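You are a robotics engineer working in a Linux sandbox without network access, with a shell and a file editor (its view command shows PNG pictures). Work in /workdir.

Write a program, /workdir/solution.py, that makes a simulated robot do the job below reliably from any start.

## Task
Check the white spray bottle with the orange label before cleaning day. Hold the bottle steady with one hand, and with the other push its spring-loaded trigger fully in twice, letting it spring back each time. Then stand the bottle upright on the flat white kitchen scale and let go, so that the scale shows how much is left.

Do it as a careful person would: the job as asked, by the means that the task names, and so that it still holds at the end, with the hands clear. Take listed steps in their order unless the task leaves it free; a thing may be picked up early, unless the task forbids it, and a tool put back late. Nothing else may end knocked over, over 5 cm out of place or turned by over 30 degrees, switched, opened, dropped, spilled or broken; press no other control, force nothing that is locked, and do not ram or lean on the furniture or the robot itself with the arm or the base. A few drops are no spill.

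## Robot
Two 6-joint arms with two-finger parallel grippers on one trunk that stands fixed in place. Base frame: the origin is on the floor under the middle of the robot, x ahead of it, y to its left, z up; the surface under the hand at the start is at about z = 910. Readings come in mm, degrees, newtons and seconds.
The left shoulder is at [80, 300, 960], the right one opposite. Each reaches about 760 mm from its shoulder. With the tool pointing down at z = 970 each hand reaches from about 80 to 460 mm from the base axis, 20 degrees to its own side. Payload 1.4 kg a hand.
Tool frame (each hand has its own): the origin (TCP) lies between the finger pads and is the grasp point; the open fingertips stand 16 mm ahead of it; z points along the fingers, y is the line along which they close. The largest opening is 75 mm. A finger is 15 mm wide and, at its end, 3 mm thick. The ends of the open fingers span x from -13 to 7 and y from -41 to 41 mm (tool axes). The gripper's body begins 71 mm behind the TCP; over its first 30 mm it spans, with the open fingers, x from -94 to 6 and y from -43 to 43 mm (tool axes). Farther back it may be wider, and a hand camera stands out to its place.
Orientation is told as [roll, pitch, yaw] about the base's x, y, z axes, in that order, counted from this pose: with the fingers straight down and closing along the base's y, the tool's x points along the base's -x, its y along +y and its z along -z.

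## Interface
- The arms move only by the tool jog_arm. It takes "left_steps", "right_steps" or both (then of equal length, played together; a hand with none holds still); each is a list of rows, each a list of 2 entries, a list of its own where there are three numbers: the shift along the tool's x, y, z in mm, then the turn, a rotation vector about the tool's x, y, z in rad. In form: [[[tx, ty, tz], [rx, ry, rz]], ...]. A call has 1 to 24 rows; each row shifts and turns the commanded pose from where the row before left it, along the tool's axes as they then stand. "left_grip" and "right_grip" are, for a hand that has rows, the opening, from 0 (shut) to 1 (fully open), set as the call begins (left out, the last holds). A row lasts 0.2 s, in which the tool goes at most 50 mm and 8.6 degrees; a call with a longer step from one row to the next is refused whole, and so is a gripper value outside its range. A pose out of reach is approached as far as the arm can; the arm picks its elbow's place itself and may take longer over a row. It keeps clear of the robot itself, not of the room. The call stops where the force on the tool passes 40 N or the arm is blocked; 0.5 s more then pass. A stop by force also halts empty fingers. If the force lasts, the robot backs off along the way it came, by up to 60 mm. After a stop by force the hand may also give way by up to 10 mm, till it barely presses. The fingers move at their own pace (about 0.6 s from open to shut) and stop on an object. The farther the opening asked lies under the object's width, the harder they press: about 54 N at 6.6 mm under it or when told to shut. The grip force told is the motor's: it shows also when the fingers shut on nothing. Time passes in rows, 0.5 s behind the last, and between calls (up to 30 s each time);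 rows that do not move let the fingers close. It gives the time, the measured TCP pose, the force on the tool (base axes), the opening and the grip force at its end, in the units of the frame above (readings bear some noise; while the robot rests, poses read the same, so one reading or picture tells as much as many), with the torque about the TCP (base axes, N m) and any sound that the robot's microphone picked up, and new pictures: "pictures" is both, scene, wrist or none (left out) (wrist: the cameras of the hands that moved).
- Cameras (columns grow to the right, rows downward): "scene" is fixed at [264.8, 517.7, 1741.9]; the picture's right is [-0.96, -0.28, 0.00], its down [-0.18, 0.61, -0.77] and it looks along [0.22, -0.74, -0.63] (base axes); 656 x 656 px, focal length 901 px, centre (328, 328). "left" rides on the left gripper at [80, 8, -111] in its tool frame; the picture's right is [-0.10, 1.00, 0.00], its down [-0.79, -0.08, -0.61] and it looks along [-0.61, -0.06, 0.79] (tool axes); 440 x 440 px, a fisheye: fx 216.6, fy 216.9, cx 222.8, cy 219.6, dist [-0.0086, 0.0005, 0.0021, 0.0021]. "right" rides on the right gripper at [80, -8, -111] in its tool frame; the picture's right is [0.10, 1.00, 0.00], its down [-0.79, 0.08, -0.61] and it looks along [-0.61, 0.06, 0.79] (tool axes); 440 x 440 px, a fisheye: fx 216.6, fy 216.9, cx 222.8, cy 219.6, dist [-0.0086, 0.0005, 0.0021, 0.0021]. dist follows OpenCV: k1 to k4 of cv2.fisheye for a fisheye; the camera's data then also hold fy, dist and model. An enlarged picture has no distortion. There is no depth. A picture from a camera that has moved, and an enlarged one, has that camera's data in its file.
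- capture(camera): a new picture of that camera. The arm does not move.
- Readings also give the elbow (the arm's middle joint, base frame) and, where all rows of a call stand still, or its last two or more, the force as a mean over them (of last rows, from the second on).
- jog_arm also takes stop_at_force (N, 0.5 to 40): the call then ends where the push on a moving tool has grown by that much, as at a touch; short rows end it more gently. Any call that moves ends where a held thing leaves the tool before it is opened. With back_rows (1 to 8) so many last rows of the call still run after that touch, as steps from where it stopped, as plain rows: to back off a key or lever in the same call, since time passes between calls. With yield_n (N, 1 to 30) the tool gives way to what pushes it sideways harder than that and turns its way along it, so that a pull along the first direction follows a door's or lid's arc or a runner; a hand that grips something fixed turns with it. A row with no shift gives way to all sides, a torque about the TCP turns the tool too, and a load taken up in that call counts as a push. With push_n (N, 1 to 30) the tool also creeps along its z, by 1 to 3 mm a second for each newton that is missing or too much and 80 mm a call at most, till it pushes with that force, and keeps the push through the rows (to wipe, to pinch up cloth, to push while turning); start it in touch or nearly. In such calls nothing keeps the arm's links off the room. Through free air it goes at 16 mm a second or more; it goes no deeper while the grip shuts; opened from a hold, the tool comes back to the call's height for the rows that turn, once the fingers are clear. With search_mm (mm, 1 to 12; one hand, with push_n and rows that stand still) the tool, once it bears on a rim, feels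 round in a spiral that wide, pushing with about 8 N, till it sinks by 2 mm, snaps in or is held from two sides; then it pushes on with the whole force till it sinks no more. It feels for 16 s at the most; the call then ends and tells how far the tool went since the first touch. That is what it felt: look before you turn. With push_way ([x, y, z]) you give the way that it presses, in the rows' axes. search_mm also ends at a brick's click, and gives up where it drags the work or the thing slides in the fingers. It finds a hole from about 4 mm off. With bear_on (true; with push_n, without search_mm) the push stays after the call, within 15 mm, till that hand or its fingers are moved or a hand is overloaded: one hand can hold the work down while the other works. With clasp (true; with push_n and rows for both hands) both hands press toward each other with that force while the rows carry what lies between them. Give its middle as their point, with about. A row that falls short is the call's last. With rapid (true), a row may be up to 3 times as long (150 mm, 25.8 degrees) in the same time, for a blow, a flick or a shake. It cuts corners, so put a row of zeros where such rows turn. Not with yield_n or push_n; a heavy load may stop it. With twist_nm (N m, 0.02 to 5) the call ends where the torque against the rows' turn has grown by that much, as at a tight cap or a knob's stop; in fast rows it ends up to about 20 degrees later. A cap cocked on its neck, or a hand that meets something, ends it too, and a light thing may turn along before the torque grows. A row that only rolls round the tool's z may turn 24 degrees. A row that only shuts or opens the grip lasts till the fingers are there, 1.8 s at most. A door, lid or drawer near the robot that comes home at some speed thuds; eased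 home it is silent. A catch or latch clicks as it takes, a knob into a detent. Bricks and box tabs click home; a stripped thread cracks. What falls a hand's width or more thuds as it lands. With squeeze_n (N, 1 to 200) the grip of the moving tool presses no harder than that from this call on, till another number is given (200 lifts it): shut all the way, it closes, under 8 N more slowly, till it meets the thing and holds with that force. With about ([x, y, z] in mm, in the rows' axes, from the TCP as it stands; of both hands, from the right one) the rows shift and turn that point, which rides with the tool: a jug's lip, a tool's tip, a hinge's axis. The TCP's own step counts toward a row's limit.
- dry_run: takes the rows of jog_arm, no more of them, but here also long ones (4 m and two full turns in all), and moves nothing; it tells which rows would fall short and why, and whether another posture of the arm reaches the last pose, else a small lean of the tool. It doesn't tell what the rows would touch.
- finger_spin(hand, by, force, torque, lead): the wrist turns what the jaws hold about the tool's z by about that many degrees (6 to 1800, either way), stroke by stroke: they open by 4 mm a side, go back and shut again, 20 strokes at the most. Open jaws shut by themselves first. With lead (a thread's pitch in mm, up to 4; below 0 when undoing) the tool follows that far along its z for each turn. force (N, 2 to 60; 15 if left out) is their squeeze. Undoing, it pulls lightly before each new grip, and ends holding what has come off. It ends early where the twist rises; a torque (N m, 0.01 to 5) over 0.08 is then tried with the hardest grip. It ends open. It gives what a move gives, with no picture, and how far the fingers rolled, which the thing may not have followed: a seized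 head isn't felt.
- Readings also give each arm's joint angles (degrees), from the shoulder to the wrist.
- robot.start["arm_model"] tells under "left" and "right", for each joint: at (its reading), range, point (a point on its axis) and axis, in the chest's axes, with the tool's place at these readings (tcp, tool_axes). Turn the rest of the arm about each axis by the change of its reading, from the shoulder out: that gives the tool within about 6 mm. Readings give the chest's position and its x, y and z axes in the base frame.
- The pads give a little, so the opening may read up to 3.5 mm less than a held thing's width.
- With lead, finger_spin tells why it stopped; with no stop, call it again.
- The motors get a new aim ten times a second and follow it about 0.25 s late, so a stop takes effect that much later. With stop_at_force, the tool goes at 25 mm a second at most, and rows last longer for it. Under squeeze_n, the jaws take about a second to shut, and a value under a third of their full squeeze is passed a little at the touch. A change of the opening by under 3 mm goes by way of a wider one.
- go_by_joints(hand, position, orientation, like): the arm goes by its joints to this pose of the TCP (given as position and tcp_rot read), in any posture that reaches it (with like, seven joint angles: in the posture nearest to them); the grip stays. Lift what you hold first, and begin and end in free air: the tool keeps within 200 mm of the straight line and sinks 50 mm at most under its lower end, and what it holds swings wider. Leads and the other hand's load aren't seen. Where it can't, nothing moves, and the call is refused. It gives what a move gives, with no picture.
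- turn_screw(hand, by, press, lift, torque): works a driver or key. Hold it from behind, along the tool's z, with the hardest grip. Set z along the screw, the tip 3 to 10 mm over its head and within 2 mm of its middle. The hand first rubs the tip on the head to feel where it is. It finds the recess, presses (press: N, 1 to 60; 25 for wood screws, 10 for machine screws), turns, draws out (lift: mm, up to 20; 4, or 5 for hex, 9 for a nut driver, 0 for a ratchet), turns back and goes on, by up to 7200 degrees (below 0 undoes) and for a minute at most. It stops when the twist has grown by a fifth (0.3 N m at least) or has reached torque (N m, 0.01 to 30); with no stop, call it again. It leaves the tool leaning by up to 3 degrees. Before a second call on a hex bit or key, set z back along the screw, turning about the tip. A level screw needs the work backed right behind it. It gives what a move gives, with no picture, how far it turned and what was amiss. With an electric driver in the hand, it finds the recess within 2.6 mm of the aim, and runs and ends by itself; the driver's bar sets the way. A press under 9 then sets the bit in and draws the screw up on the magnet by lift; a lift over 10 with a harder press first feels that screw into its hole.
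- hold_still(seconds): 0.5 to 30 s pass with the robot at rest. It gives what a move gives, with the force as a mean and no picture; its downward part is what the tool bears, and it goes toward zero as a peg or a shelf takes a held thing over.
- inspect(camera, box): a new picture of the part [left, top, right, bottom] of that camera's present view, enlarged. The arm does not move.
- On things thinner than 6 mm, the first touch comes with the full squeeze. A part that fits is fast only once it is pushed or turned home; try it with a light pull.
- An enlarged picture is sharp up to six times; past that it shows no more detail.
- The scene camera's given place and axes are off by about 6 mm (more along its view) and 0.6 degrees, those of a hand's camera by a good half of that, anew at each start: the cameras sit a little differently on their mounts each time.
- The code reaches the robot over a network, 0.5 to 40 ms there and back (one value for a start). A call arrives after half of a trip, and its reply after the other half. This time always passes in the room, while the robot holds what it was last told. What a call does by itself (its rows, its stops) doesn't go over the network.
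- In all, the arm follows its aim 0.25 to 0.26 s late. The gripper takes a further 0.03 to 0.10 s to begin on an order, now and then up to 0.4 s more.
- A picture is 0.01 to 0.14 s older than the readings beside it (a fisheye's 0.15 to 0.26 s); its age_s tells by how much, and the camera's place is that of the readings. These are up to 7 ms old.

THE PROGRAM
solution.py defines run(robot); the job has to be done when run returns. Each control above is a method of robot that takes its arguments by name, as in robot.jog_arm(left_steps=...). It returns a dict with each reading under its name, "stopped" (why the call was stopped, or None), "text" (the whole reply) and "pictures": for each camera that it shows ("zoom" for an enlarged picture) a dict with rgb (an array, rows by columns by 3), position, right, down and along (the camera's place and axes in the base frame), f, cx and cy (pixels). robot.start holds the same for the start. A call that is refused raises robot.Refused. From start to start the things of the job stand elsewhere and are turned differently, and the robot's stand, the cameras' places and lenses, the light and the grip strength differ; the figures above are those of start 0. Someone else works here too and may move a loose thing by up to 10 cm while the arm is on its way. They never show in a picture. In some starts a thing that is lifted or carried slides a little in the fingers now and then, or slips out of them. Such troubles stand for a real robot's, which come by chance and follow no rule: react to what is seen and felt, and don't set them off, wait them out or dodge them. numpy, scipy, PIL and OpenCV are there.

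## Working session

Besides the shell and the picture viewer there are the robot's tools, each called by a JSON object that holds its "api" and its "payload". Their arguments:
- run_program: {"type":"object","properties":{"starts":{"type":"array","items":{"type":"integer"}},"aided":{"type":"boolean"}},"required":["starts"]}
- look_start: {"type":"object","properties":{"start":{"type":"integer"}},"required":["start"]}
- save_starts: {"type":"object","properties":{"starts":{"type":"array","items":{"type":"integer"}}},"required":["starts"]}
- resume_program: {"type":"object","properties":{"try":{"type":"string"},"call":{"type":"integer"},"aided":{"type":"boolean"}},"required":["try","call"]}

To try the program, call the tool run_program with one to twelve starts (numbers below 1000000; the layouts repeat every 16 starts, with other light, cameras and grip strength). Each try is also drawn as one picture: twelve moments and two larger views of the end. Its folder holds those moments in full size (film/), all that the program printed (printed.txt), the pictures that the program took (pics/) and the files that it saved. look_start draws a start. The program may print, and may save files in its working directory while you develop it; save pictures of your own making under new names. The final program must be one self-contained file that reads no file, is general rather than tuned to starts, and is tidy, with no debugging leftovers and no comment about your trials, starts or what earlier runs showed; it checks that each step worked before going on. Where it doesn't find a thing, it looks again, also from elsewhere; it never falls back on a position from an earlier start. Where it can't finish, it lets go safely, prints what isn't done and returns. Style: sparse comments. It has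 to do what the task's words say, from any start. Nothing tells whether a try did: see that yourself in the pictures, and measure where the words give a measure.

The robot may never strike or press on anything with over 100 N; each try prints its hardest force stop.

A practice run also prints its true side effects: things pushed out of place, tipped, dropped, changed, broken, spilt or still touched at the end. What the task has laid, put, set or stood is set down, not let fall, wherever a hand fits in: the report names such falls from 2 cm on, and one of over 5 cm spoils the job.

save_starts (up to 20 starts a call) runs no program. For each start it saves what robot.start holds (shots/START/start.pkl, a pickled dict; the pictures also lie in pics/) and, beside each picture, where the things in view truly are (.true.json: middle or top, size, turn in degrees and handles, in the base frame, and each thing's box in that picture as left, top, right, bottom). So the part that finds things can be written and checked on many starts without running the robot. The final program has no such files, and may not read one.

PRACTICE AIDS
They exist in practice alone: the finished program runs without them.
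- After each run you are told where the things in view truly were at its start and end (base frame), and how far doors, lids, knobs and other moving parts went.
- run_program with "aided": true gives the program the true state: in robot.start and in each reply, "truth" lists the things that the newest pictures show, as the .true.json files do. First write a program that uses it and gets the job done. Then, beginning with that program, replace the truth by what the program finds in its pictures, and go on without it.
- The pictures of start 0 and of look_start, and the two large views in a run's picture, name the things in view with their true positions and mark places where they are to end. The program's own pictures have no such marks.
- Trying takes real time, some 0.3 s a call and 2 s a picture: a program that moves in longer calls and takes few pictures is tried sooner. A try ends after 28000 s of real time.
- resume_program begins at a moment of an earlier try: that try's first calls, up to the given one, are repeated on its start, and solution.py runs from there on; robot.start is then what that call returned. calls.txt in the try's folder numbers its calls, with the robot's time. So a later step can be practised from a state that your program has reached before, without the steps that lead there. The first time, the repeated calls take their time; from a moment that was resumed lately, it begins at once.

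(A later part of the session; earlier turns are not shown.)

View /workdir/pics/a.png

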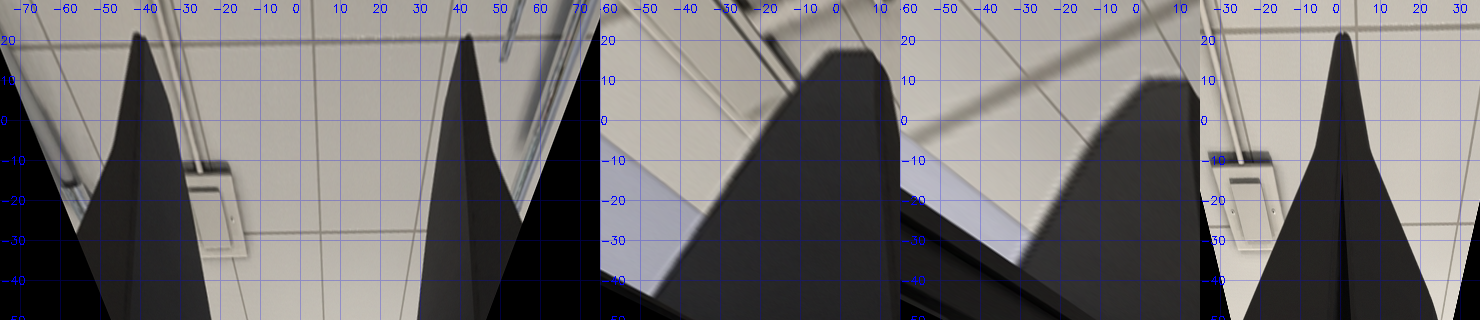

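```bash
cd /workdir && ls -la . dev && cat dev/base.py && cat dev/vis.py
```

```text
.:
total 48
drwxr-xr-x  7 agent agent  4096 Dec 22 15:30 .
drwxr-xr-x 22 root  root   4096 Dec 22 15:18 ..
drwxr-xr-x  2 agent agent  4096 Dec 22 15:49 dev
drwxr-xr-x  2 agent agent  4096 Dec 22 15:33 pics
drwxr-xr-x 11 agent agent  4096 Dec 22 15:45 runs
drwxr-xr-x 18 agent agent  4096 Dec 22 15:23 shots
-rw-r--r--  1 agent agent 17095 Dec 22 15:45 solution.py
drwxr-xr-x  3 agent agent  4096 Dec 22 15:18 start0

dev:
total 112
drwxr-xr-x 2 agent agent  4096 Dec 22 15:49 .
drwxr-xr-x 7 agent agent  4096 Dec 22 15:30 ..
-rw-r--r-- 1 agent agent  3433 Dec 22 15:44 base.py
-rw-r--r-- 1 agent agent  2567 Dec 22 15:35 calib.py
-rw-r--r-- 1 agent agent  2853 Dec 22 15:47 calib2.py
-rw-r--r-- 1 agent agent   609 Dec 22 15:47 dbg.py
-rw-r--r-- 1 agent agent   840 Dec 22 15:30 e1.py
-rw-r--r-- 1 agent agent  2031 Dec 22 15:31 e2.py
-rw-r--r-- 1 agent agent  1873 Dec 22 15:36 e3.py
-rw-r--r-- 1 agent agent  1525 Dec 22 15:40 e4.py
-rw-r--r-- 1 agent agent  1426 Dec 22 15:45 e5.py
-rw-r--r-- 1 agent agent  2244 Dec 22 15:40 exp.py
-rw-r--r-- 1 agent agent  1002 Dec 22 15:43 ident.py
-rw-r--r-- 1 agent agent  1186 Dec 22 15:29 kin0.py
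-rw-r--r-- 1 agent agent   365 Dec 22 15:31 mont.py
-rw-r--r-- 1 agent agent  3132 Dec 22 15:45 mot0.py
-rw-r--r-- 1 agent agent  1074 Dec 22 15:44 reach.py
-rw-r--r-- 1 agent agent   680 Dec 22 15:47 shape.npy
-rw-r--r-- 1 agent agent  1208 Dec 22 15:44 t1.py
-rw-r--r-- 1 agent agent  1558 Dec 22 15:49 t2.py
-rw-r--r-- 1 agent agent  1465 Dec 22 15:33 util.py
-rw-r--r-- 1 agent agent 11257 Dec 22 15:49 vis.py
-rw-r--r-- 1 agent agent  9104 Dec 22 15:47 vis_old.py
import numpy as np
import cv2
from scipy.spatial.transform import Rotation as Rot

np.set_printoptions(precision=1, suppress=True, linewidth=170)
SIDE = {"left": 1.0, "right": -1.0}
DOWN = np.diag([-1.0, 1.0, -1.0])
LEVEL = np.array([[0.0, 0, 1], [0, 1, 0], [-1, 0, 0]])


def rot(axis, deg):
    c, s = np.cos(np.radians(deg)), np.sin(np.radians(deg))
    return np.array({"x": [[1, 0, 0], [0, c, -s], [0, s, c]],
                     "y": [[c, 0, s], [0, 1, 0], [-s, 0, c]],
                     "z": [[c, -s, 0], [s, c, 0], [0, 0, 1]]}[axis])


def pose(p, R=None):
    T = np.eye(4)
    T[:3, 3] = p
    if R is not None:
        T[:3, :3] = R
    return T


def inv(T):
    return pose(-T[:3, :3].T @ T[:3, 3], T[:3, :3].T)


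def facing(azimuth, dip=0.0, roll=0.0):
    return rot("z", azimuth) @ rot("y", dip) @ rot("x", roll) @ LEVEL


def wrap(a):
    return (a + 180.0) % 360.0 - 180.0


def fk(hand, q):
    R = rot("z", q[0])
    p = np.array([60.0, 300 * SIDE[hand], 960]) + R @ [20, 0, 0]
    R = R @ rot("y", q[1]); p = p + R @ [0, 0, 264]
    R = R @ rot("y", q[2] - 90); p = p + R @ [245, 0, 60]
    R = R @ rot("y", q[3]); p = p + R @ [74, 0, 0]
    R = R @ rot("z", q[4]) @ rot("x", q[5])
    return pose(p + R @ [166.3, 0, -44], R @ LEVEL)


def ik(hand, T):
    R = T[:3, :3]
    w = T[:3, 3] - R @ [44, 0, 166.3] - [60, 300 * SIDE[hand], 960]
    q0 = np.degrees(np.arctan2(w[1], w[0]))
    z = rot("z", -q0) @ R[:, 2]
    q4 = np.degrees(np.arcsin(np.clip(z[1], -1, 1)))
    dip = np.degrees(np.arctan2(-z[2], z[0]))
    rest = (rot("z", q0) @ rot("y", dip) @ rot("z", q4)).T @ R @ LEVEL.T
    q5 = np.degrees(np.arctan2(rest[2, 1], rest[1, 1]))
    r, _, h = rot("z", -q0) @ w - [20, 0, 0] - rot("y", dip) @ [74, 0, 0]
    a, b, d = 264.0, np.hypot(245, 60), np.hypot(r, h)
    if not 60 < d < a + b:
        return None
    bend = np.degrees(np.arccos((d * d - a * a - b * b) / (2 * a * b)))
    q1 = np.degrees(np.arctan2(r, h) - np.arccos((a * a + d * d - b * b) / (2 * a * d)))
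    q2 = bend + np.degrees(np.arctan2(60, 245))
    return np.array([q0, q1, q2, wrap(dip - q1 - q2 + 90), q4, q5])


def read(r, hand):
    return pose(r[hand + "_position"], Rot.from_euler("xyz", r[hand + "_tcp_rot"], degrees=True).as_matrix() @ DOWN)


def diff(A, B):
    return B[:3, 3] - A[:3, 3], np.degrees(Rot.from_matrix(B[:3, :3] @ A[:3, :3].T).as_rotvec())


def line(A, B, mm=30, deg=6):
    d, w = diff(A, B)
    n = max(1, int(np.ceil(max(np.linalg.norm(d) / mm, np.linalg.norm(w) / deg))))
    return [pose(A[:3, 3] + d * k / n, Rot.from_rotvec(np.radians(w) * k / n).as_matrix() @ A[:3, :3]) for k in range(1, n + 1)]


def rows(A, path):
    out = []
    for B in path:
        D = inv(A) @ B
        out.append([D[:3, 3].tolist(), Rot.from_matrix(D[:3, :3]).as_rotvec().tolist()])
        A = B
    return out


def thing(r, name):
    for t in r.get("truth") or []:
        if t["name"] == name:
            return t


STIFFNESS = np.array([80.0, 80, 80, 10, 10, 10])
LOW, HIGH = np.array([-120.0, -30, 20, -87, -86, -116]), np.array([120.0, 110, 173, 87.5, 86, 116])


def wind_up(hand, q, force, at=(0, 0, 0)):
    """Joint offsets (degrees) at which the soft joints exert this force at a point of the tool."""
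    at = np.r_[at, 1]
    p = fk(hand, q) @ at
    J = np.array([(fk(hand, q + e * 0.01) @ at - p)[:3] for e in np.eye(6)]) / np.radians(0.01) / 1000
    return np.degrees(J @ force / STIFFNESS)

from functools import cached_property
from types import SimpleNamespace
from scipy.spatial import ConvexHull

COUNTER = 910.0


def apply(T, P):
    return np.asarray(P, float) @ T[:3, :3].T + T[:3, 3]


def unit(v):
    return v / np.linalg.norm(v, axis=-1, keepdims=True)


class View:
    """A picture and its camera."""

    def __init__(self, pic):
        self.rgb = np.asarray(pic["rgb"])
        axes = np.array([pic["right"], pic["down"], pic["along"]], float).T
        self.T = pose(pic["position"], Rot.from_matrix(axes).as_matrix())
        self.f = np.array([pic["f"], pic.get("fy", pic["f"])], float)
        self.c = np.array([pic["cx"], pic["cy"]], float)
        self.dist = pic.get("dist") if pic.get("model") == "fisheye" else None

    @property
    def eye(self):
        return self.T[:3, 3]

    def project(self, P):
        d = apply(inv(self.T), P)
        if self.dist is None:
            return self.c + self.f * d[..., :2] / np.maximum(d[..., 2:], 1e-3)
        r = np.linalg.norm(d[..., :2], axis=-1, keepdims=True) + 1e-9
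        t = np.arctan2(r, d[..., 2:])
        return self.c + self.f * d[..., :2] / r * t * np.polyval([*self.dist[::-1], 1], t * t)

    def rays(self, px):
        m = (np.asarray(px, float) - self.c) / self.f
        r = np.linalg.norm(m, axis=-1, keepdims=True) + 1e-9
        t = np.arctan(r)
        if self.dist is not None:
            for _ in range(6):
                t = r / np.polyval([*self.dist[::-1], 1], t * t)
        return np.concatenate([m / r * np.sin(t), np.cos(t)], -1) @ self.T[:3, :3].T

    def on_level(self, px, z):
        d = self.rays(px)
        return self.eye + d * (z - self.eye[2]) / d[..., 2:]

    def inside(self, px, margin=0):
        return np.all((px >= margin) & (px <= np.array(self.rgb.shape[1::-1]) - margin), axis=-1)

    def sample(self, image, P):
        px = (self.project(P) - 0.5).astype(np.float32)
        return cv2.remap(image, px[..., 0], px[..., 1], cv2.INTER_LINEAR)

    @cached_property
    def gradients(self):
        image = cv2.GaussianBlur(np.log(self.rgb.astype(np.float32) + 80), (0, 0), 0.9) * 1.7
        return cv2.Sobel(image, -1, 1, 0) / 8, cv2.Sobel(image, -1, 0, 1) / 8

    def orange(self):
        r, g, b = np.moveaxis(cv2.GaussianBlur(self.rgb.astype(np.float32), (0, 0), 0.6), 2, 0)
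        return ((r - b > 0.48 * r) & (r - b > 32) & (g - b < 0.54 * (r - b)) & (g - b > 0.1 * (r - b))).astype(np.uint8)


def sight_axes(eye, point, up):
    ahead = unit(point - eye)
    across = unit(np.cross(ahead, up))
    return across, np.cross(ahead, across), ahead


class Solid:
    """A convex piece of the bottle."""

    def __init__(self, part, points):
        self.part, self.points = part, np.array(points, float)
        self.planes = np.unique(ConvexHull(self.points).equations.round(4), axis=0).astype(np.float32)
        self.middle = (self.points.min(0) + self.points.max(0)) / 2
        self.radius = np.linalg.norm(self.points - self.middle, axis=1).max()

    def depth(self, eye, rays):
        out = np.full(rays.shape[:-1], np.inf)
        close = np.linalg.norm(np.cross(self.middle - eye, rays), axis=-1) < self.radius
        gap = (self.planes[:, :3] @ eye + self.planes[:, 3]).astype(np.float32)
        rate = rays[close].astype(np.float32) @ self.planes[:, :3].T
        t = -gap / np.where(rate == 0, 1e-12, rate)
        near, far = np.where(rate < 0, t, 0).max(-1), np.where(rate < 0, np.inf, t).min(-1)
        out[close] = np.where(near < far, near, np.inf)
        return out


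def ring(z, a, b=None, power=2.0):
    t = np.arange(32) * np.pi / 16
    c, s = np.cos(t), np.sin(t)
    k = (np.abs(c) ** power + np.abs(s) ** power) ** (-1 / power)
    return list(np.c_[a * c * k, (b or a) * s * k, np.full(32, z)])


def slab(profile, half, bevel):
    profile = np.array(profile, float)
    ahead, behind = unit(np.roll(profile, -1, 0) - profile), unit(np.roll(profile, 1, 0) - profile)
    inset = profile + bevel * (ahead + behind) / np.abs(ahead[:, :1] * behind[:, 1:] - ahead[:, 1:] * behind[:, :1])
    return [(u, side * v, z) for rim, v in ((profile, half - bevel), (inset, half)) for u, z in rim for side in (-1, 1)]


#SHAPE
def make_parts(s):
    s = list(s)
    take = lambda n, k=1: [tuple(s.pop(0) for _ in range(k)) if k > 1 else s.pop(0) for _ in range(n)]
    rc, z0, z1, rs = take(4)
    u0, u1, n0, n1, nh, th, hh = take(7)
    T, Hd = take(6, 2), take(9, 2)
    L = [(z, a, b, p / 10) for z, (a, b, p) in zip((85, 97, 109, 121, 135, 150, 162, 174, 181), take(9, 3))]
    rn, = take(1)
    L = [(5,) + L[0][1:]] + L + [(188, rn), (z0, rn)]
    return [
        Solid("collar", ring(z0, rc) + ring(z1, rc)),
        Solid("stem", ring(z1, rs) + ring(241, rs)),
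        Solid("nozzle", slab([(u0, n0), (u1, n0), (u1, n1), (u0, n1)], nh, 0.8)),
        Solid("trigger", slab([T[0], T[1], T[2], T[5]], th, 0.6)),
        Solid("trigger", slab(T[2:], th, 0.6)),
        Solid("head", slab(Hd[:6], hh, 1.6)),
        Solid("head", slab(Hd[4:] + Hd[:1], hh, 1.6)),
    ] + [Solid("body", ring(*a) + ring(*b)) for a, b in zip(L, L[1:])]

SHAPE = [16.2, 208.0, 226.2, 10.4, 44.3, 57.3, 251.7, 266.4, 7.8, 6.5, 11.7, 30.3, 246.1, 39.6, 247.2, 46.4, 220.0, 43.4, 201.0, 38.4, 201.0, 39.2, 222.1, -15.8, 236.4, 11.5, 238.9, 43.8, 248.6, 43.0, 269.4, -20.6, 266.0, -28.2, 262.7, -32.0, 257.1, -39.3, 230.4, -33.4, 225.3, 52.9, 29.3, 26.1, 52.8, 28.7, 26.6, 50.4, 27.5, 26.2, 44.8, 24.4, 26.0, 37.4, 20.3, 25.7, 29.6, 20.4, 23.7, 23.2, 20.0, 21.7, 16.9, 16.6, 19.9, 14.2, 14.1, 19.8, 13.5]
PARTS = make_parts(SHAPE)
#END
PIVOT = np.array([33.0, 0, 248])
HEAD = np.array([0.0, 0, 230])
NAMES = np.array([s.part for s in PARTS] + [""])
ORANGE = np.isin(NAMES, ["collar", "stem", "nozzle", "trigger"])


def hinge(pull):
    return pose(PIVOT, rot("y", pull)) @ pose(-PIVOT)


def first_hit(eye, targets, pull):
    """Index of the piece seen from eye toward each target (bottle frame), -1 for none."""
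    back = inv(hinge(pull))
    rays = unit(targets - eye)
    depth = np.array([s.depth(apply(back, eye), rays @ back[:3, :3].T) if s.part == "trigger" else s.depth(eye, rays)
                      for s in PARTS])
    return np.where(np.isfinite(depth.min(0)), depth.argmin(0), -1)


def outline(eye, pull):
    """The parts' visible borders: points, outward directions and the piece of each."""
    across, down, ahead = sight_axes(eye, np.array([0, 0, 150.0]), np.array([0, 0, 1.0]))
    points, normals, owner = [], [], []
    for i, s in enumerate(PARTS):
        V = apply(hinge(pull), s.points) if s.part == "trigger" else s.points
        flat = (V - eye) @ np.c_[across, down] / np.maximum((V - eye) @ ahead, 1)[:, None]
        hull = V[ConvexHull(flat).vertices]
        edge = np.roll(hull, -1, 0) - hull
        run = np.r_[0, np.cumsum(np.linalg.norm(np.cross(edge, unit(hull - eye)), axis=1))]
        at = np.arange(0.5, run[-1], 1.2 if V[:, 2].max() > 200 else 2.5)
        k = np.searchsorted(run, at) - 1
        P = hull[k] + edge[k] * ((at - run[k]) / np.diff(run)[k])[:, None]
        points.append(P)
        normals.append(unit(np.cross(edge[k], P - eye)))
        owner.append(np.full(len(P), i))
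    P, N, owner = map(np.concatenate, (points, normals, owner))
    keep = (first_hit(eye, P - 0.1 * N, pull) == owner) & (NAMES[first_hit(eye, P + 0.4 * N, pull)] != NAMES[owner])
    return P[keep], N[keep], owner[keep]


def match(view, mask, B, turns, reach):
    """Coarse poses near B, best first, by sliding the orange silhouette over the picture."""
    centre = apply(B, HEAD)
    across, down, _ = sight_axes(view.eye, centre, B[:3, 2])

    def grid(w, h):
        u, v = np.meshgrid(np.arange(-w, w + 1, 2.0), np.arange(-h, h + 1, 2.0))
        return centre + u[..., None] * across + v[..., None] * down

    seen = cv2.GaussianBlur(view.sample(mask.astype(np.float32), grid(66 + reach, 66 + reach)), (0, 0), 1.0)
    found = []
    for turn in turns:
        C = B @ pose([0, 0, 0], rot("z", turn))
        model = ORANGE[first_hit(apply(inv(C), view.eye), apply(inv(C), grid(66, 66)), 0)].astype(np.float32)
        model = cv2.GaussianBlur(model, (0, 0), 1.0)
        both = cv2.matchTemplate(seen, model, cv2.TM_CCORR)
        score = 2 * both / (cv2.matchTemplate(seen * seen, np.ones_like(model), cv2.TM_CCORR) + (model * model).sum() + 1e-6)
        _, best, _, (u, v) = cv2.minMaxLoc(score)
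        found.append((best, pose((2 * u - reach) * across + (2 * v - reach) * down) @ C))
    return sorted(found, key=lambda f: -f[0])


def nudged(B, x):
    centre = apply(B, HEAD)
    return pose(centre + x[:3], Rot.from_rotvec(np.radians(x[3:6])).as_matrix()) @ pose(-centre) @ B


def nearest_edges(view, W, M, spread):
    """For each point W, the way along M (mm) to the likeliest edge in the picture, and that edge's strength (0 to 1)."""
    px = view.project(W)
    along = unit(view.project(W + np.cross(M, unit(W - view.eye))) - px)
    normal = along[:, ::-1] * [1, -1]
    scale = ((view.project(W + M) - px) * normal).sum(1)
    steps = np.linspace(-2.5, 2.5, 41)
    spread = np.maximum(spread, 0.7 / np.abs(scale))
    at = (px[:, None] - 0.5 + (normal * (scale * spread)[:, None])[:, None] * steps[:, None]).astype(np.float32)
    gx, gy = (cv2.remap(g, at[..., 0], at[..., 1], cv2.INTER_CUBIC) for g in view.gradients)
    across, beside = (((gx * d[:, :1, None] + gy * d[:, 1:, None]) ** 2).sum(2) for d in (normal, along))
    g = np.sqrt(np.maximum(across - 3 * beside, 0))
    a, b, c = g[:, :-2], g[:, 1:-1], g[:, 2:]
    strength = ((b > a) & (b >= c)) * b * b / (b * b + 0.04 ** 2)
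    k = (strength * (1 + 2 * b) * np.exp(-steps[1:-1] ** 2 / 2)).argmax(1)
    a, b, c, strength = (v[np.arange(len(k)), k] for v in (a, b, c, strength))
    return spread * (steps[k + 1] + 0.125 * np.clip(0.5 * (a - c) / (a - 2 * b + c - 1e-9), -1, 1)), strength


def fit(view, B, lean=4.0, pull=0.0, pull_free=False, shift=30.0, turn=15.0):
    x = np.r_[np.zeros(6), pull]
    home = x.copy()
    prior = 1 / np.array([shift, shift, shift, lean, lean, turn, 30 if pull_free else 0.01]) ** 2
    for i, soft in enumerate((3, 3, 2.5, 2, 2, 1.5, 1.5, 1, 1, 0.8, 0.6, 0.5, 0.4, 0.4, 0.4)):
        C = nudged(B, x)
        if i % 3 == 0 or pull_free:
            P, N, owner = outline(apply(inv(C), view.eye), x[6])
            shown = view.inside(view.project(apply(C, P)), 4)
            P, N, owner = P[shown], N[shown], owner[shown]
            if len(P) < 20:
                return None
        W, M = apply(C, P), N @ C[:3, :3].T
        spread = soft * (0.7 + np.linalg.norm(P - HEAD, axis=1) / 70)
        gap, strength = nearest_edges(view, W, M, spread)
        weight = strength / (1 + (gap / spread) ** 2) ** 2
        swing = np.cross(P - PIVOT, N)[:, 1] * (NAMES[owner] == "trigger")
        J = np.c_[M, np.radians(np.cross(W - apply(C, HEAD), M)), np.radians(swing)]
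        H = J.T @ (J * weight[:, None]) + np.diag(prior)
        x += np.linalg.solve(H, J.T @ (weight * gap) - prior * (x - home))
    good = (np.abs(gap) < 0.7) & (strength > 0.3)
    return SimpleNamespace(pose=nudged(B, x), pull=x[6], share=good.mean(), count=good.sum(),
                           sigma=np.sqrt(np.diag(np.linalg.inv(H))), dbg=(W, good))
```

```bash
cd /workdir && cat dev/mot0.py dev/e5.py dev/util.py dev/dbg.py; cat dev/t2.py; cat dev/reach.py
```

```text
import pickle
def show(B):
    return f"{B[:3, 3]} {Rot.from_matrix(B[:3, :3]).as_euler('xyz', degrees=True)}"

class X:
    def __init__(s, robot):
        s.log = []; s.robot = robot; s.r = robot.start; s.cmd = {h: read(s.r, h) for h in SIDE}
        s.q = {h: ik(h, s.cmd[h]) for h in SIDE}; s.F = {h: np.zeros(3) for h in SIDE}; s.trim = {h: np.zeros(6) for h in SIDE}
        s.shots = []
    def go(s, h, qs, F=None, say=None, **kw):
        F = s.F[h] if F is None else np.array(F, float)
        path = [s.cmd[h]]
            f = s.F[h] + (F - s.F[h]) * (k + 1) / len(qs)
            path += line(path[-1], fk(h, np.clip(q + wind_up(h, q, f) + s.trim[h], LOW, HIGH)), 45, 8)
        path = path[1:] + path[-1:] * kw.pop("rest", 0)
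        step = qs[-1] - ([s.q[h]] + list(qs))[-2]; tot = qs[-1] - s.q[h]
        s.q[h], s.F[h] = qs[-1], F
        for i in range(0, len(path), 24):
            s.r = r = s.robot.jog_arm(**{h + "_steps": rows(s.cmd[h], path[i:i + 24])}, **kw)
            s.cmd[h] = path[i:i + 24][-1]
            if r["stopped"] or "reach" in r["text"]: print("STOP", r["stopped"], r["text"][:200])
        s.log.append(dict(h=h, q=s.q[h], step=step, tot=tot, F=F, trim=s.trim[h].copy(), cmd=ik(h, s.cmd[h]), meas=ik(h, read(r, h)), say=say, tr=s.tr()))
        if say and say[0] != "_":
            print(say, h[0], *diff(fk(h, s.q[h]), read(r, h)), "w", r[h + "_gripper_width"], s.tr())
    def tr(s):
        b, t = thing(s.r, "spray bottle"), thing(s.r, "spray bottle trigger")
        return (b and (b["centre"], b["yaw"], b["tilt"], b["foot_top_z"][0])), t and t["now"]
    def to(s, h, T, mm=15, deg=4, **kw):
        s.go(h, [ik(h, P) for P in line(fk(h, s.q[h]), T, mm, deg)], **kw)
    def swing(s, h, T, **kw):
        q = ik(h, T); n = int(max(np.abs(q - s.q[h]).max() / 6, np.linalg.norm(diff(fk(h, s.q[h]), T)[0]) / 30)) + 1
        s.go(h, list(np.linspace(s.q[h], q, n + 1)[1:]), **kw)
    def fix(s, h, g=.6):
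        s.trim[h] += g * (s.q[h] - ik(h, read(s.r, h)))
    def exact(s, h, tol=1.5, n=5):
        for k in range(n):
            if np.linalg.norm(diff(read(s.r, h), fk(h, s.q[h]))[0]) < tol: break
            s.fix(h); s.go(h, [s.q[h]], say="_exact")
    def view(s, cam):
        v = View(s.robot.start["pictures"][cam])
        if cam in SIDE: v.T = read(s.r, cam) @ inv(read(s.robot.start, cam)) @ v.T
        return v
    def zoom(s, cam, c, half, tag=None):
        v = s.view(cam); a, d, _ = sight_axes(v.eye, c, np.array([0, 0, 1.]))
        px = v.project(np.array([c + half * e for e in (a, -a, d, -d)]))
        r = s.robot.inspect(camera=cam, box=[int(q) for q in np.clip([*px.min(0), *px.max(0)], 0, v.rgb.shape[0])])
        s.shots.append(dict(pic=r["pictures"]["zoom"], cam=cam, tag=tag, truth=r.get("truth"), tool={h: read(s.r, h) for h in SIDE}, width={h: s.r[h + "_gripper_width"] for h in SIDE}))
        return View(r["pictures"]["zoom"])
    def save(s):
        pickle.dump((s.log, s.shots), open("log.pkl", "wb"))

def ok(h, T):
    q = ik(h, T)
    return q is not None and (q > LOW + 3).all() and (q < HIGH - 3).all()

def run(robot):
    x = X(robot); b = thing(x.r, "spray bottle")
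    p = np.array(b["centre"][:2] + [1100.])
    x.zoom("scene", p - [0, 0, 55], 140, "whole"); x.zoom("scene", p + [0, 0, 30], 75, "head")
    park = {h: pose([370, 300 * SIDE[h], 1100], facing(0, 10)) for h in SIDE}
    for h in SIDE:
        T = fk(h, x.q[h])
        if T[2, 3] < 990: x.to(h, pose([0, 0, 1000 - T[2, 3]]) @ T, 30)
        x.swing(h, park[h], rest=2)
        x.zoom(h, apply(read(x.r, h), [-5, 0, 0]), 65, "fingers")
    for h in SIDE:
        az = [a for a in range(-130, 131, 5) if ok(h, pose(p - 50 * facing(a)[:, 2], facing(a, -12))) and ok(h, pose(p - 110 * facing(a)[:, 2], facing(a, 0)))]
        at = lambda a, d, dip: pose(p - d * facing(a)[:, 2], facing(a, dip))
        sel = [az[1], az[len(az) // 2], az[-2]][::int(SIDE[h])]
        for k, a in enumerate(sel):
            if k == 0: x.swing(h, at(a, 110, 0), rest=2)
            else: x.go(h, [ik(h, at(c, 110, 0)) for c in np.linspace(sel[k - 1], a, 10)], rest=2)
            x.zoom(h, p - [0, 0, 10], 95, "far")
            if k != 1:
                x.to(h, at(a, 50, -12), rest=2)
                x.zoom(h, p, 75, "near")
                x.to(h, at(a, 110, 0))
        x.go(h, [ik(h, at(c, 110, 0)) for c in np.linspace(sel[2], sel[1], 10)])
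        x.swing(h, park[h], rest=2, **{h + "_grip": 0})
        x.zoom(h, apply(read(x.r, h), [-5, 0, 0]), 40, "shut")
    x.save()
import json, numpy as np, cv2
def load(png):
    c=json.load(open(png[:-4]+'.json'))
    c={k:(np.array(v) if isinstance(v,list) else v) for k,v in c.items()}
    c['rgb']=cv2.imread(png)[...,::-1].copy(); return c
def proj(c,P):
    d=np.asarray(P,float)-c['position']
    x,y,z=d@c['right'],d@c['down'],d@c['along']
    if c.get('model')=='fisheye':
        r=np.hypot(x,y)+1e-9; t=np.arctan2(r,z); k=c['dist']
        s=t*(1+k[0]*t**2+k[1]*t**4+k[2]*t**6+k[3]*t**8)/r
    else: s=1/z
    return np.stack([c['cx']+c['f']*x*s,c['cy']+c.get('fy',c['f'])*y*s],-1)
def rectify(c,o,eu,ev,ur,vr,k,step=10):
    u=np.arange(ur[0],ur[1],1/k);v=np.arange(vr[1],vr[0],-1/k)
    U,V=np.meshgrid(u,v)
    p=proj(c,np.array(o)+U[...,None]*np.array(eu)+V[...,None]*np.array(ev)).astype(np.float32)-.5
    im=cv2.remap(c['rgb'],p[...,0],p[...,1],cv2.INTER_CUBIC)[...,::-1].copy()
    ov=im.copy()
    for a in range(int(np.ceil(ur[0]/step))*step,ur[1],step):
        x=int((a-ur[0])*k);cv2.line(ov,(x,0),(x,9999),(255,0,0),1)
    for a in range(int(np.ceil(vr[0]/step))*step,vr[1],step):
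        y=int((vr[1]-a)*k);cv2.line(ov,(0,y),(9999,y),(255,0,0),1)
    im=cv2.addWeighted(im,.75,ov,.25,0)
    for a in range(int(np.ceil(ur[0]/step))*step,ur[1],step):
        cv2.putText(im,str(a),(int((a-ur[0])*k)-8,12),0,.38,(255,0,0),1)
    for a in range(int(np.ceil(vr[0]/step))*step,vr[1],step):
        cv2.putText(im,str(a),(0,int((vr[1]-a)*k)+4),0,.38,(255,0,0),1)
    return im
def draw(v,W,good,size=300,text=''):
    px=v.project(W);c=(px.min(0)+px.max(0))/2;h=np.abs(px-c).max()*1.1;k=size/2/h
    im=cv2.warpAffine(v.rgb[...,::-1].copy(),np.array([[k,0,size/2-k*(c[0]-.5)],[0,k,size/2-k*(c[1]-.5)]]),(size,size))
    for p,g in zip((px-c)*k+size/2,good): cv2.circle(im,tuple(p.round().astype(int)),0 if g else 1,(0,255,0) if g else (255,0,255),-1)
    cv2.putText(im,text,(2,12),0,.45,(255,0,0),1)
    return im
def sheet(ims,cols,name='pics/a.png'):
    ims=ims+[ims[0]*0]*(-len(ims)%cols)
    cv2.imwrite(name,np.vstack([np.hstack(ims[i:i+cols]) for i in range(0,len(ims),cols)]))
import sys,pickle,glob,time; sys.path.insert(0,'/workdir/dev')
from util import *
from scipy.optimize import least_squares
exec(open('dev/base.py').read()+open('dev/vis.py').read()+open('dev/dbg.py').read())
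ims=[]
for f in sorted(glob.glob('runs/006_*/log.pkl')):
    S=pickle.load(open(f,'rb'))[1];b=thing(S[0],'spray bottle');ax=thing(S[0],'spray bottle trigger')['axis'];B=pose(b['centre'][:2]+[910],rot('z',b['yaw']+180))
    for h in SIDE:
        O=[]
        for s in S:
            if s['cam']==h and s['tag'] in('far','near'):
                v=View(s['pic']);r=fit(v,match(v,v.orange(),B,[0],50)[0][1])
                if r.share>.6:O.append((ik(h,s['tool'][h]),inv(s['tool'][h])@r.pose))
        def err(x):
            return np.array([np.r_[apply(C,HEAD)-apply(B,HEAD),diff(B,C)[1]] for C in [fk(h,q+x[:6])@pose(x[6:])@Z for q,Z in O]])
        z=least_squares(lambda x:np.r_[(err(x)/[1.5,1.5,1.5,.6,.6,.6]).ravel(),x/[1,1,1,2,2,2,2.5,2.5,2.5]],np.zeros(9))
        print(f[14:16],h,z.x,'rms',np.sqrt((err(z.x)**2).mean(0)))
S=pickle.load(open('runs/006_start0/log.pkl','rb'))[1]
s=S[2];T=s['tool']['left'];print(inv(T)@View(s['pic']).T)
a=rectify(s['pic'],apply(T,[6,0,0]),T[:3,1],T[:3,2],(-75,75),(-50,30),4)
b=rectify(s['pic'],apply(T,[0,-37.5,0]),T[:3,0],T[:3,2],(-60,15),(-50,30),4)
c=rectify(s['pic'],apply(T,[0,37.5,0]),T[:3,0],T[:3,2],(-60,15),(-50,30),4)
s=[s for s in S if s['tag']=='shut'][0];T=s['tool']['left']
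d=rectify(s['pic'],apply(T,[6,0,0]),T[:3,1],T[:3,2],(-35,35),(-50,30),4)
cv2.imwrite('pics/a.png',np.hstack([a,b,c,d]))
import json
exec(open('dev/base.py').read())
def marg(h,T,F=(0,0,0)):
    q=ik(h,T)
    if q is None: return -99
    c=q+wind_up(h,q,np.array(F,float))
    return min((q-LOW).min(),(HIGH-q).min(),(c-LOW).min(),(HIGH-c).min(),q[2]-30)
for i in range(16):
    b=[t for t in json.load(open(f'shots/{i}/pics/000_scene.true.json'))['things'] if t['name']=='spray bottle'][0]
    p=np.array(b['centre'][:2]+[1100]);o=[]
    for h in SIDE:
      for dip in (-18,-8):
        ok=[a for a in range(-130,131,5) if marg(h,pose(p,facing(a,dip)),(0,0,9))>4 and marg(h,pose(p-40*facing(a)[:,2],facing(a,dip)))>4 and marg(h,pose(p-100*facing(a)[:,2],facing(a,0)))>4]
        o.append((h[0],dip,ok[:1]+ok[-1:],len(ok)*5-5-(ok[-1]-ok[0]) if ok else 0))
    print(i,p[:2],wrap(b['yaw']+180),*o)
for dip in (-18,-8,0):
  print('dip',dip)
  for x in (480,520,560,600):
    o=[]
    for y in (-80,-40,0,40,80,120):
        ok=[a for a in range(-130,131,5) if all(marg('right',pose([x,y,1100],facing(a,dip)),F)>4 for F in ((0,0,9),(0,18,0)))]
        o.append((y,ok[:1]+ok[-1:]))
    print(x,*o)
```

View /workdir/start0/pics/000_scene.png

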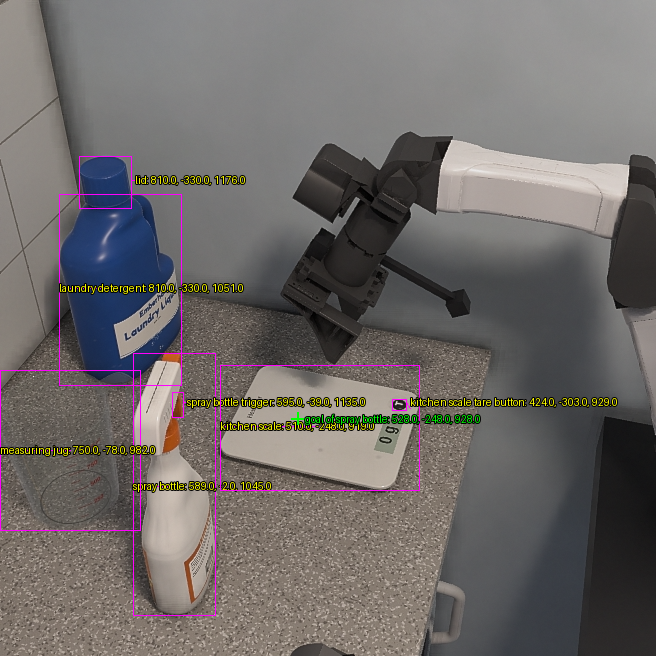

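```bash
cd /workdir && cat dev/mont.py && python dev/mont.py pics/all.png 4 400 $(for i in $(seq 0 15); do echo shots/$i/pics/000_scene.png; done) && cat shots/0/pics/000_scene.true.json | head -c 3500; ls runs runs/006_start0
```

```text
import sys
from PIL import Image
out,cols,size=sys.argv[1],int(sys.argv[2]),int(sys.argv[3]); fs=sys.argv[4:]
im=Image.new('RGB',(cols*size,((len(fs)-1)//cols+1)*size))
for i,f in enumerate(fs):
    a=Image.open(f).convert('RGB'); k=size/max(a.size)
    im.paste(a.resize((int(a.width*k),int(a.height*k)),Image.LANCZOS),((i%cols)*size,(i//cols)*size))
im.save(out)
{"time_s": 0.0, "things": [{"name": "spray bottle", "centre": [589.0, -2.0, 1045.0], "size": [111.0, 58.0, 270.0], "yaw": 98.0, "tilt": 0, "foot_top_z": [910.0, 1180.0], "box": [133, 353, 215, 615]}, {"name": "spray bottle trigger", "centre": [595.0, -39.0, 1135.0], "handles": [[596.0, -46.0, 1130.0]], "moves": "turns", "axis": [0.99, 0.15, 0.0], "pivot": [594.0, -35.0, 1158.0], "now": -0.0, "shut_open": [0.0, 20.0], "box": [172, 392, 183, 417]}, {"name": "kitchen scale pan", "top": [528.0, -248.0, 928.0], "size": [146.0, 140.0], "yaw": -90.0}, {"name": "kitchen scale", "centre": [510.0, -248.0, 919.0], "size": [170.0, 220.0, 18.0], "yaw": -90.0, "tilt": 0, "foot_top_z": [910.0, 928.0], "box": [220, 365, 419, 490]}, {"name": "kitchen scale tare button", "centre": [424.0, -303.0, 929.0], "handles": [[424.0, -303.0, 931.0]], "moves": "slides", "axis": [0.0, 0.0, -1.0], "now": -0.0, "shut_open": [0.0, 2.0], "box": [392, 399, 406, 410]}, {"name": "laundry detergent", "centre": [810.0, -330.0, 1051.0], "size": [165.0, 92.0, 283.0], "yaw": -98.0, "tilt": 0, "foot_top_z": [910.0, 1193.0], "handles": [[801.0, -396.0, 1073.0]], "box": [59, 194, 181, 385]}, {"name": "measuring jug", "centre":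 [750.0, -78.0, 982.0], "size": [173.0, 120.0, 145.0], "yaw": -120.0, "tilt": 0, "foot_top_z": [910.0, 1055.0], "handles": [[709.0, -147.0, 990.0]], "box": [0, 370, 140, 530]}, {"name": "lid", "centre": [810.0, -330.0, 1176.0], "size": [58.0, 58.0, 40.0], "yaw": -98.0, "tilt": 0, "foot_top_z": [1156.0, 1196.0], "box": [79, 156, 131, 208]}, {"name": "washing machine soap drawer", "centre": [475.0, 44.0, 770.0], "handles": [[370.0, 48.0, 751.0]], "moves": "slides", "axis": [-1.0, 0.0, 0.0], "now": 0.0, "shut_open": [0.0, 200.0]}]}runs:
002_start12
002_start13
003_start2
004_start7
005_start7
006_start0
006_start10
006_start6
006_start9

runs/006_start0:
calls.txt
film
film.png
log.pkl
pics
printed.txt
solution.py
```

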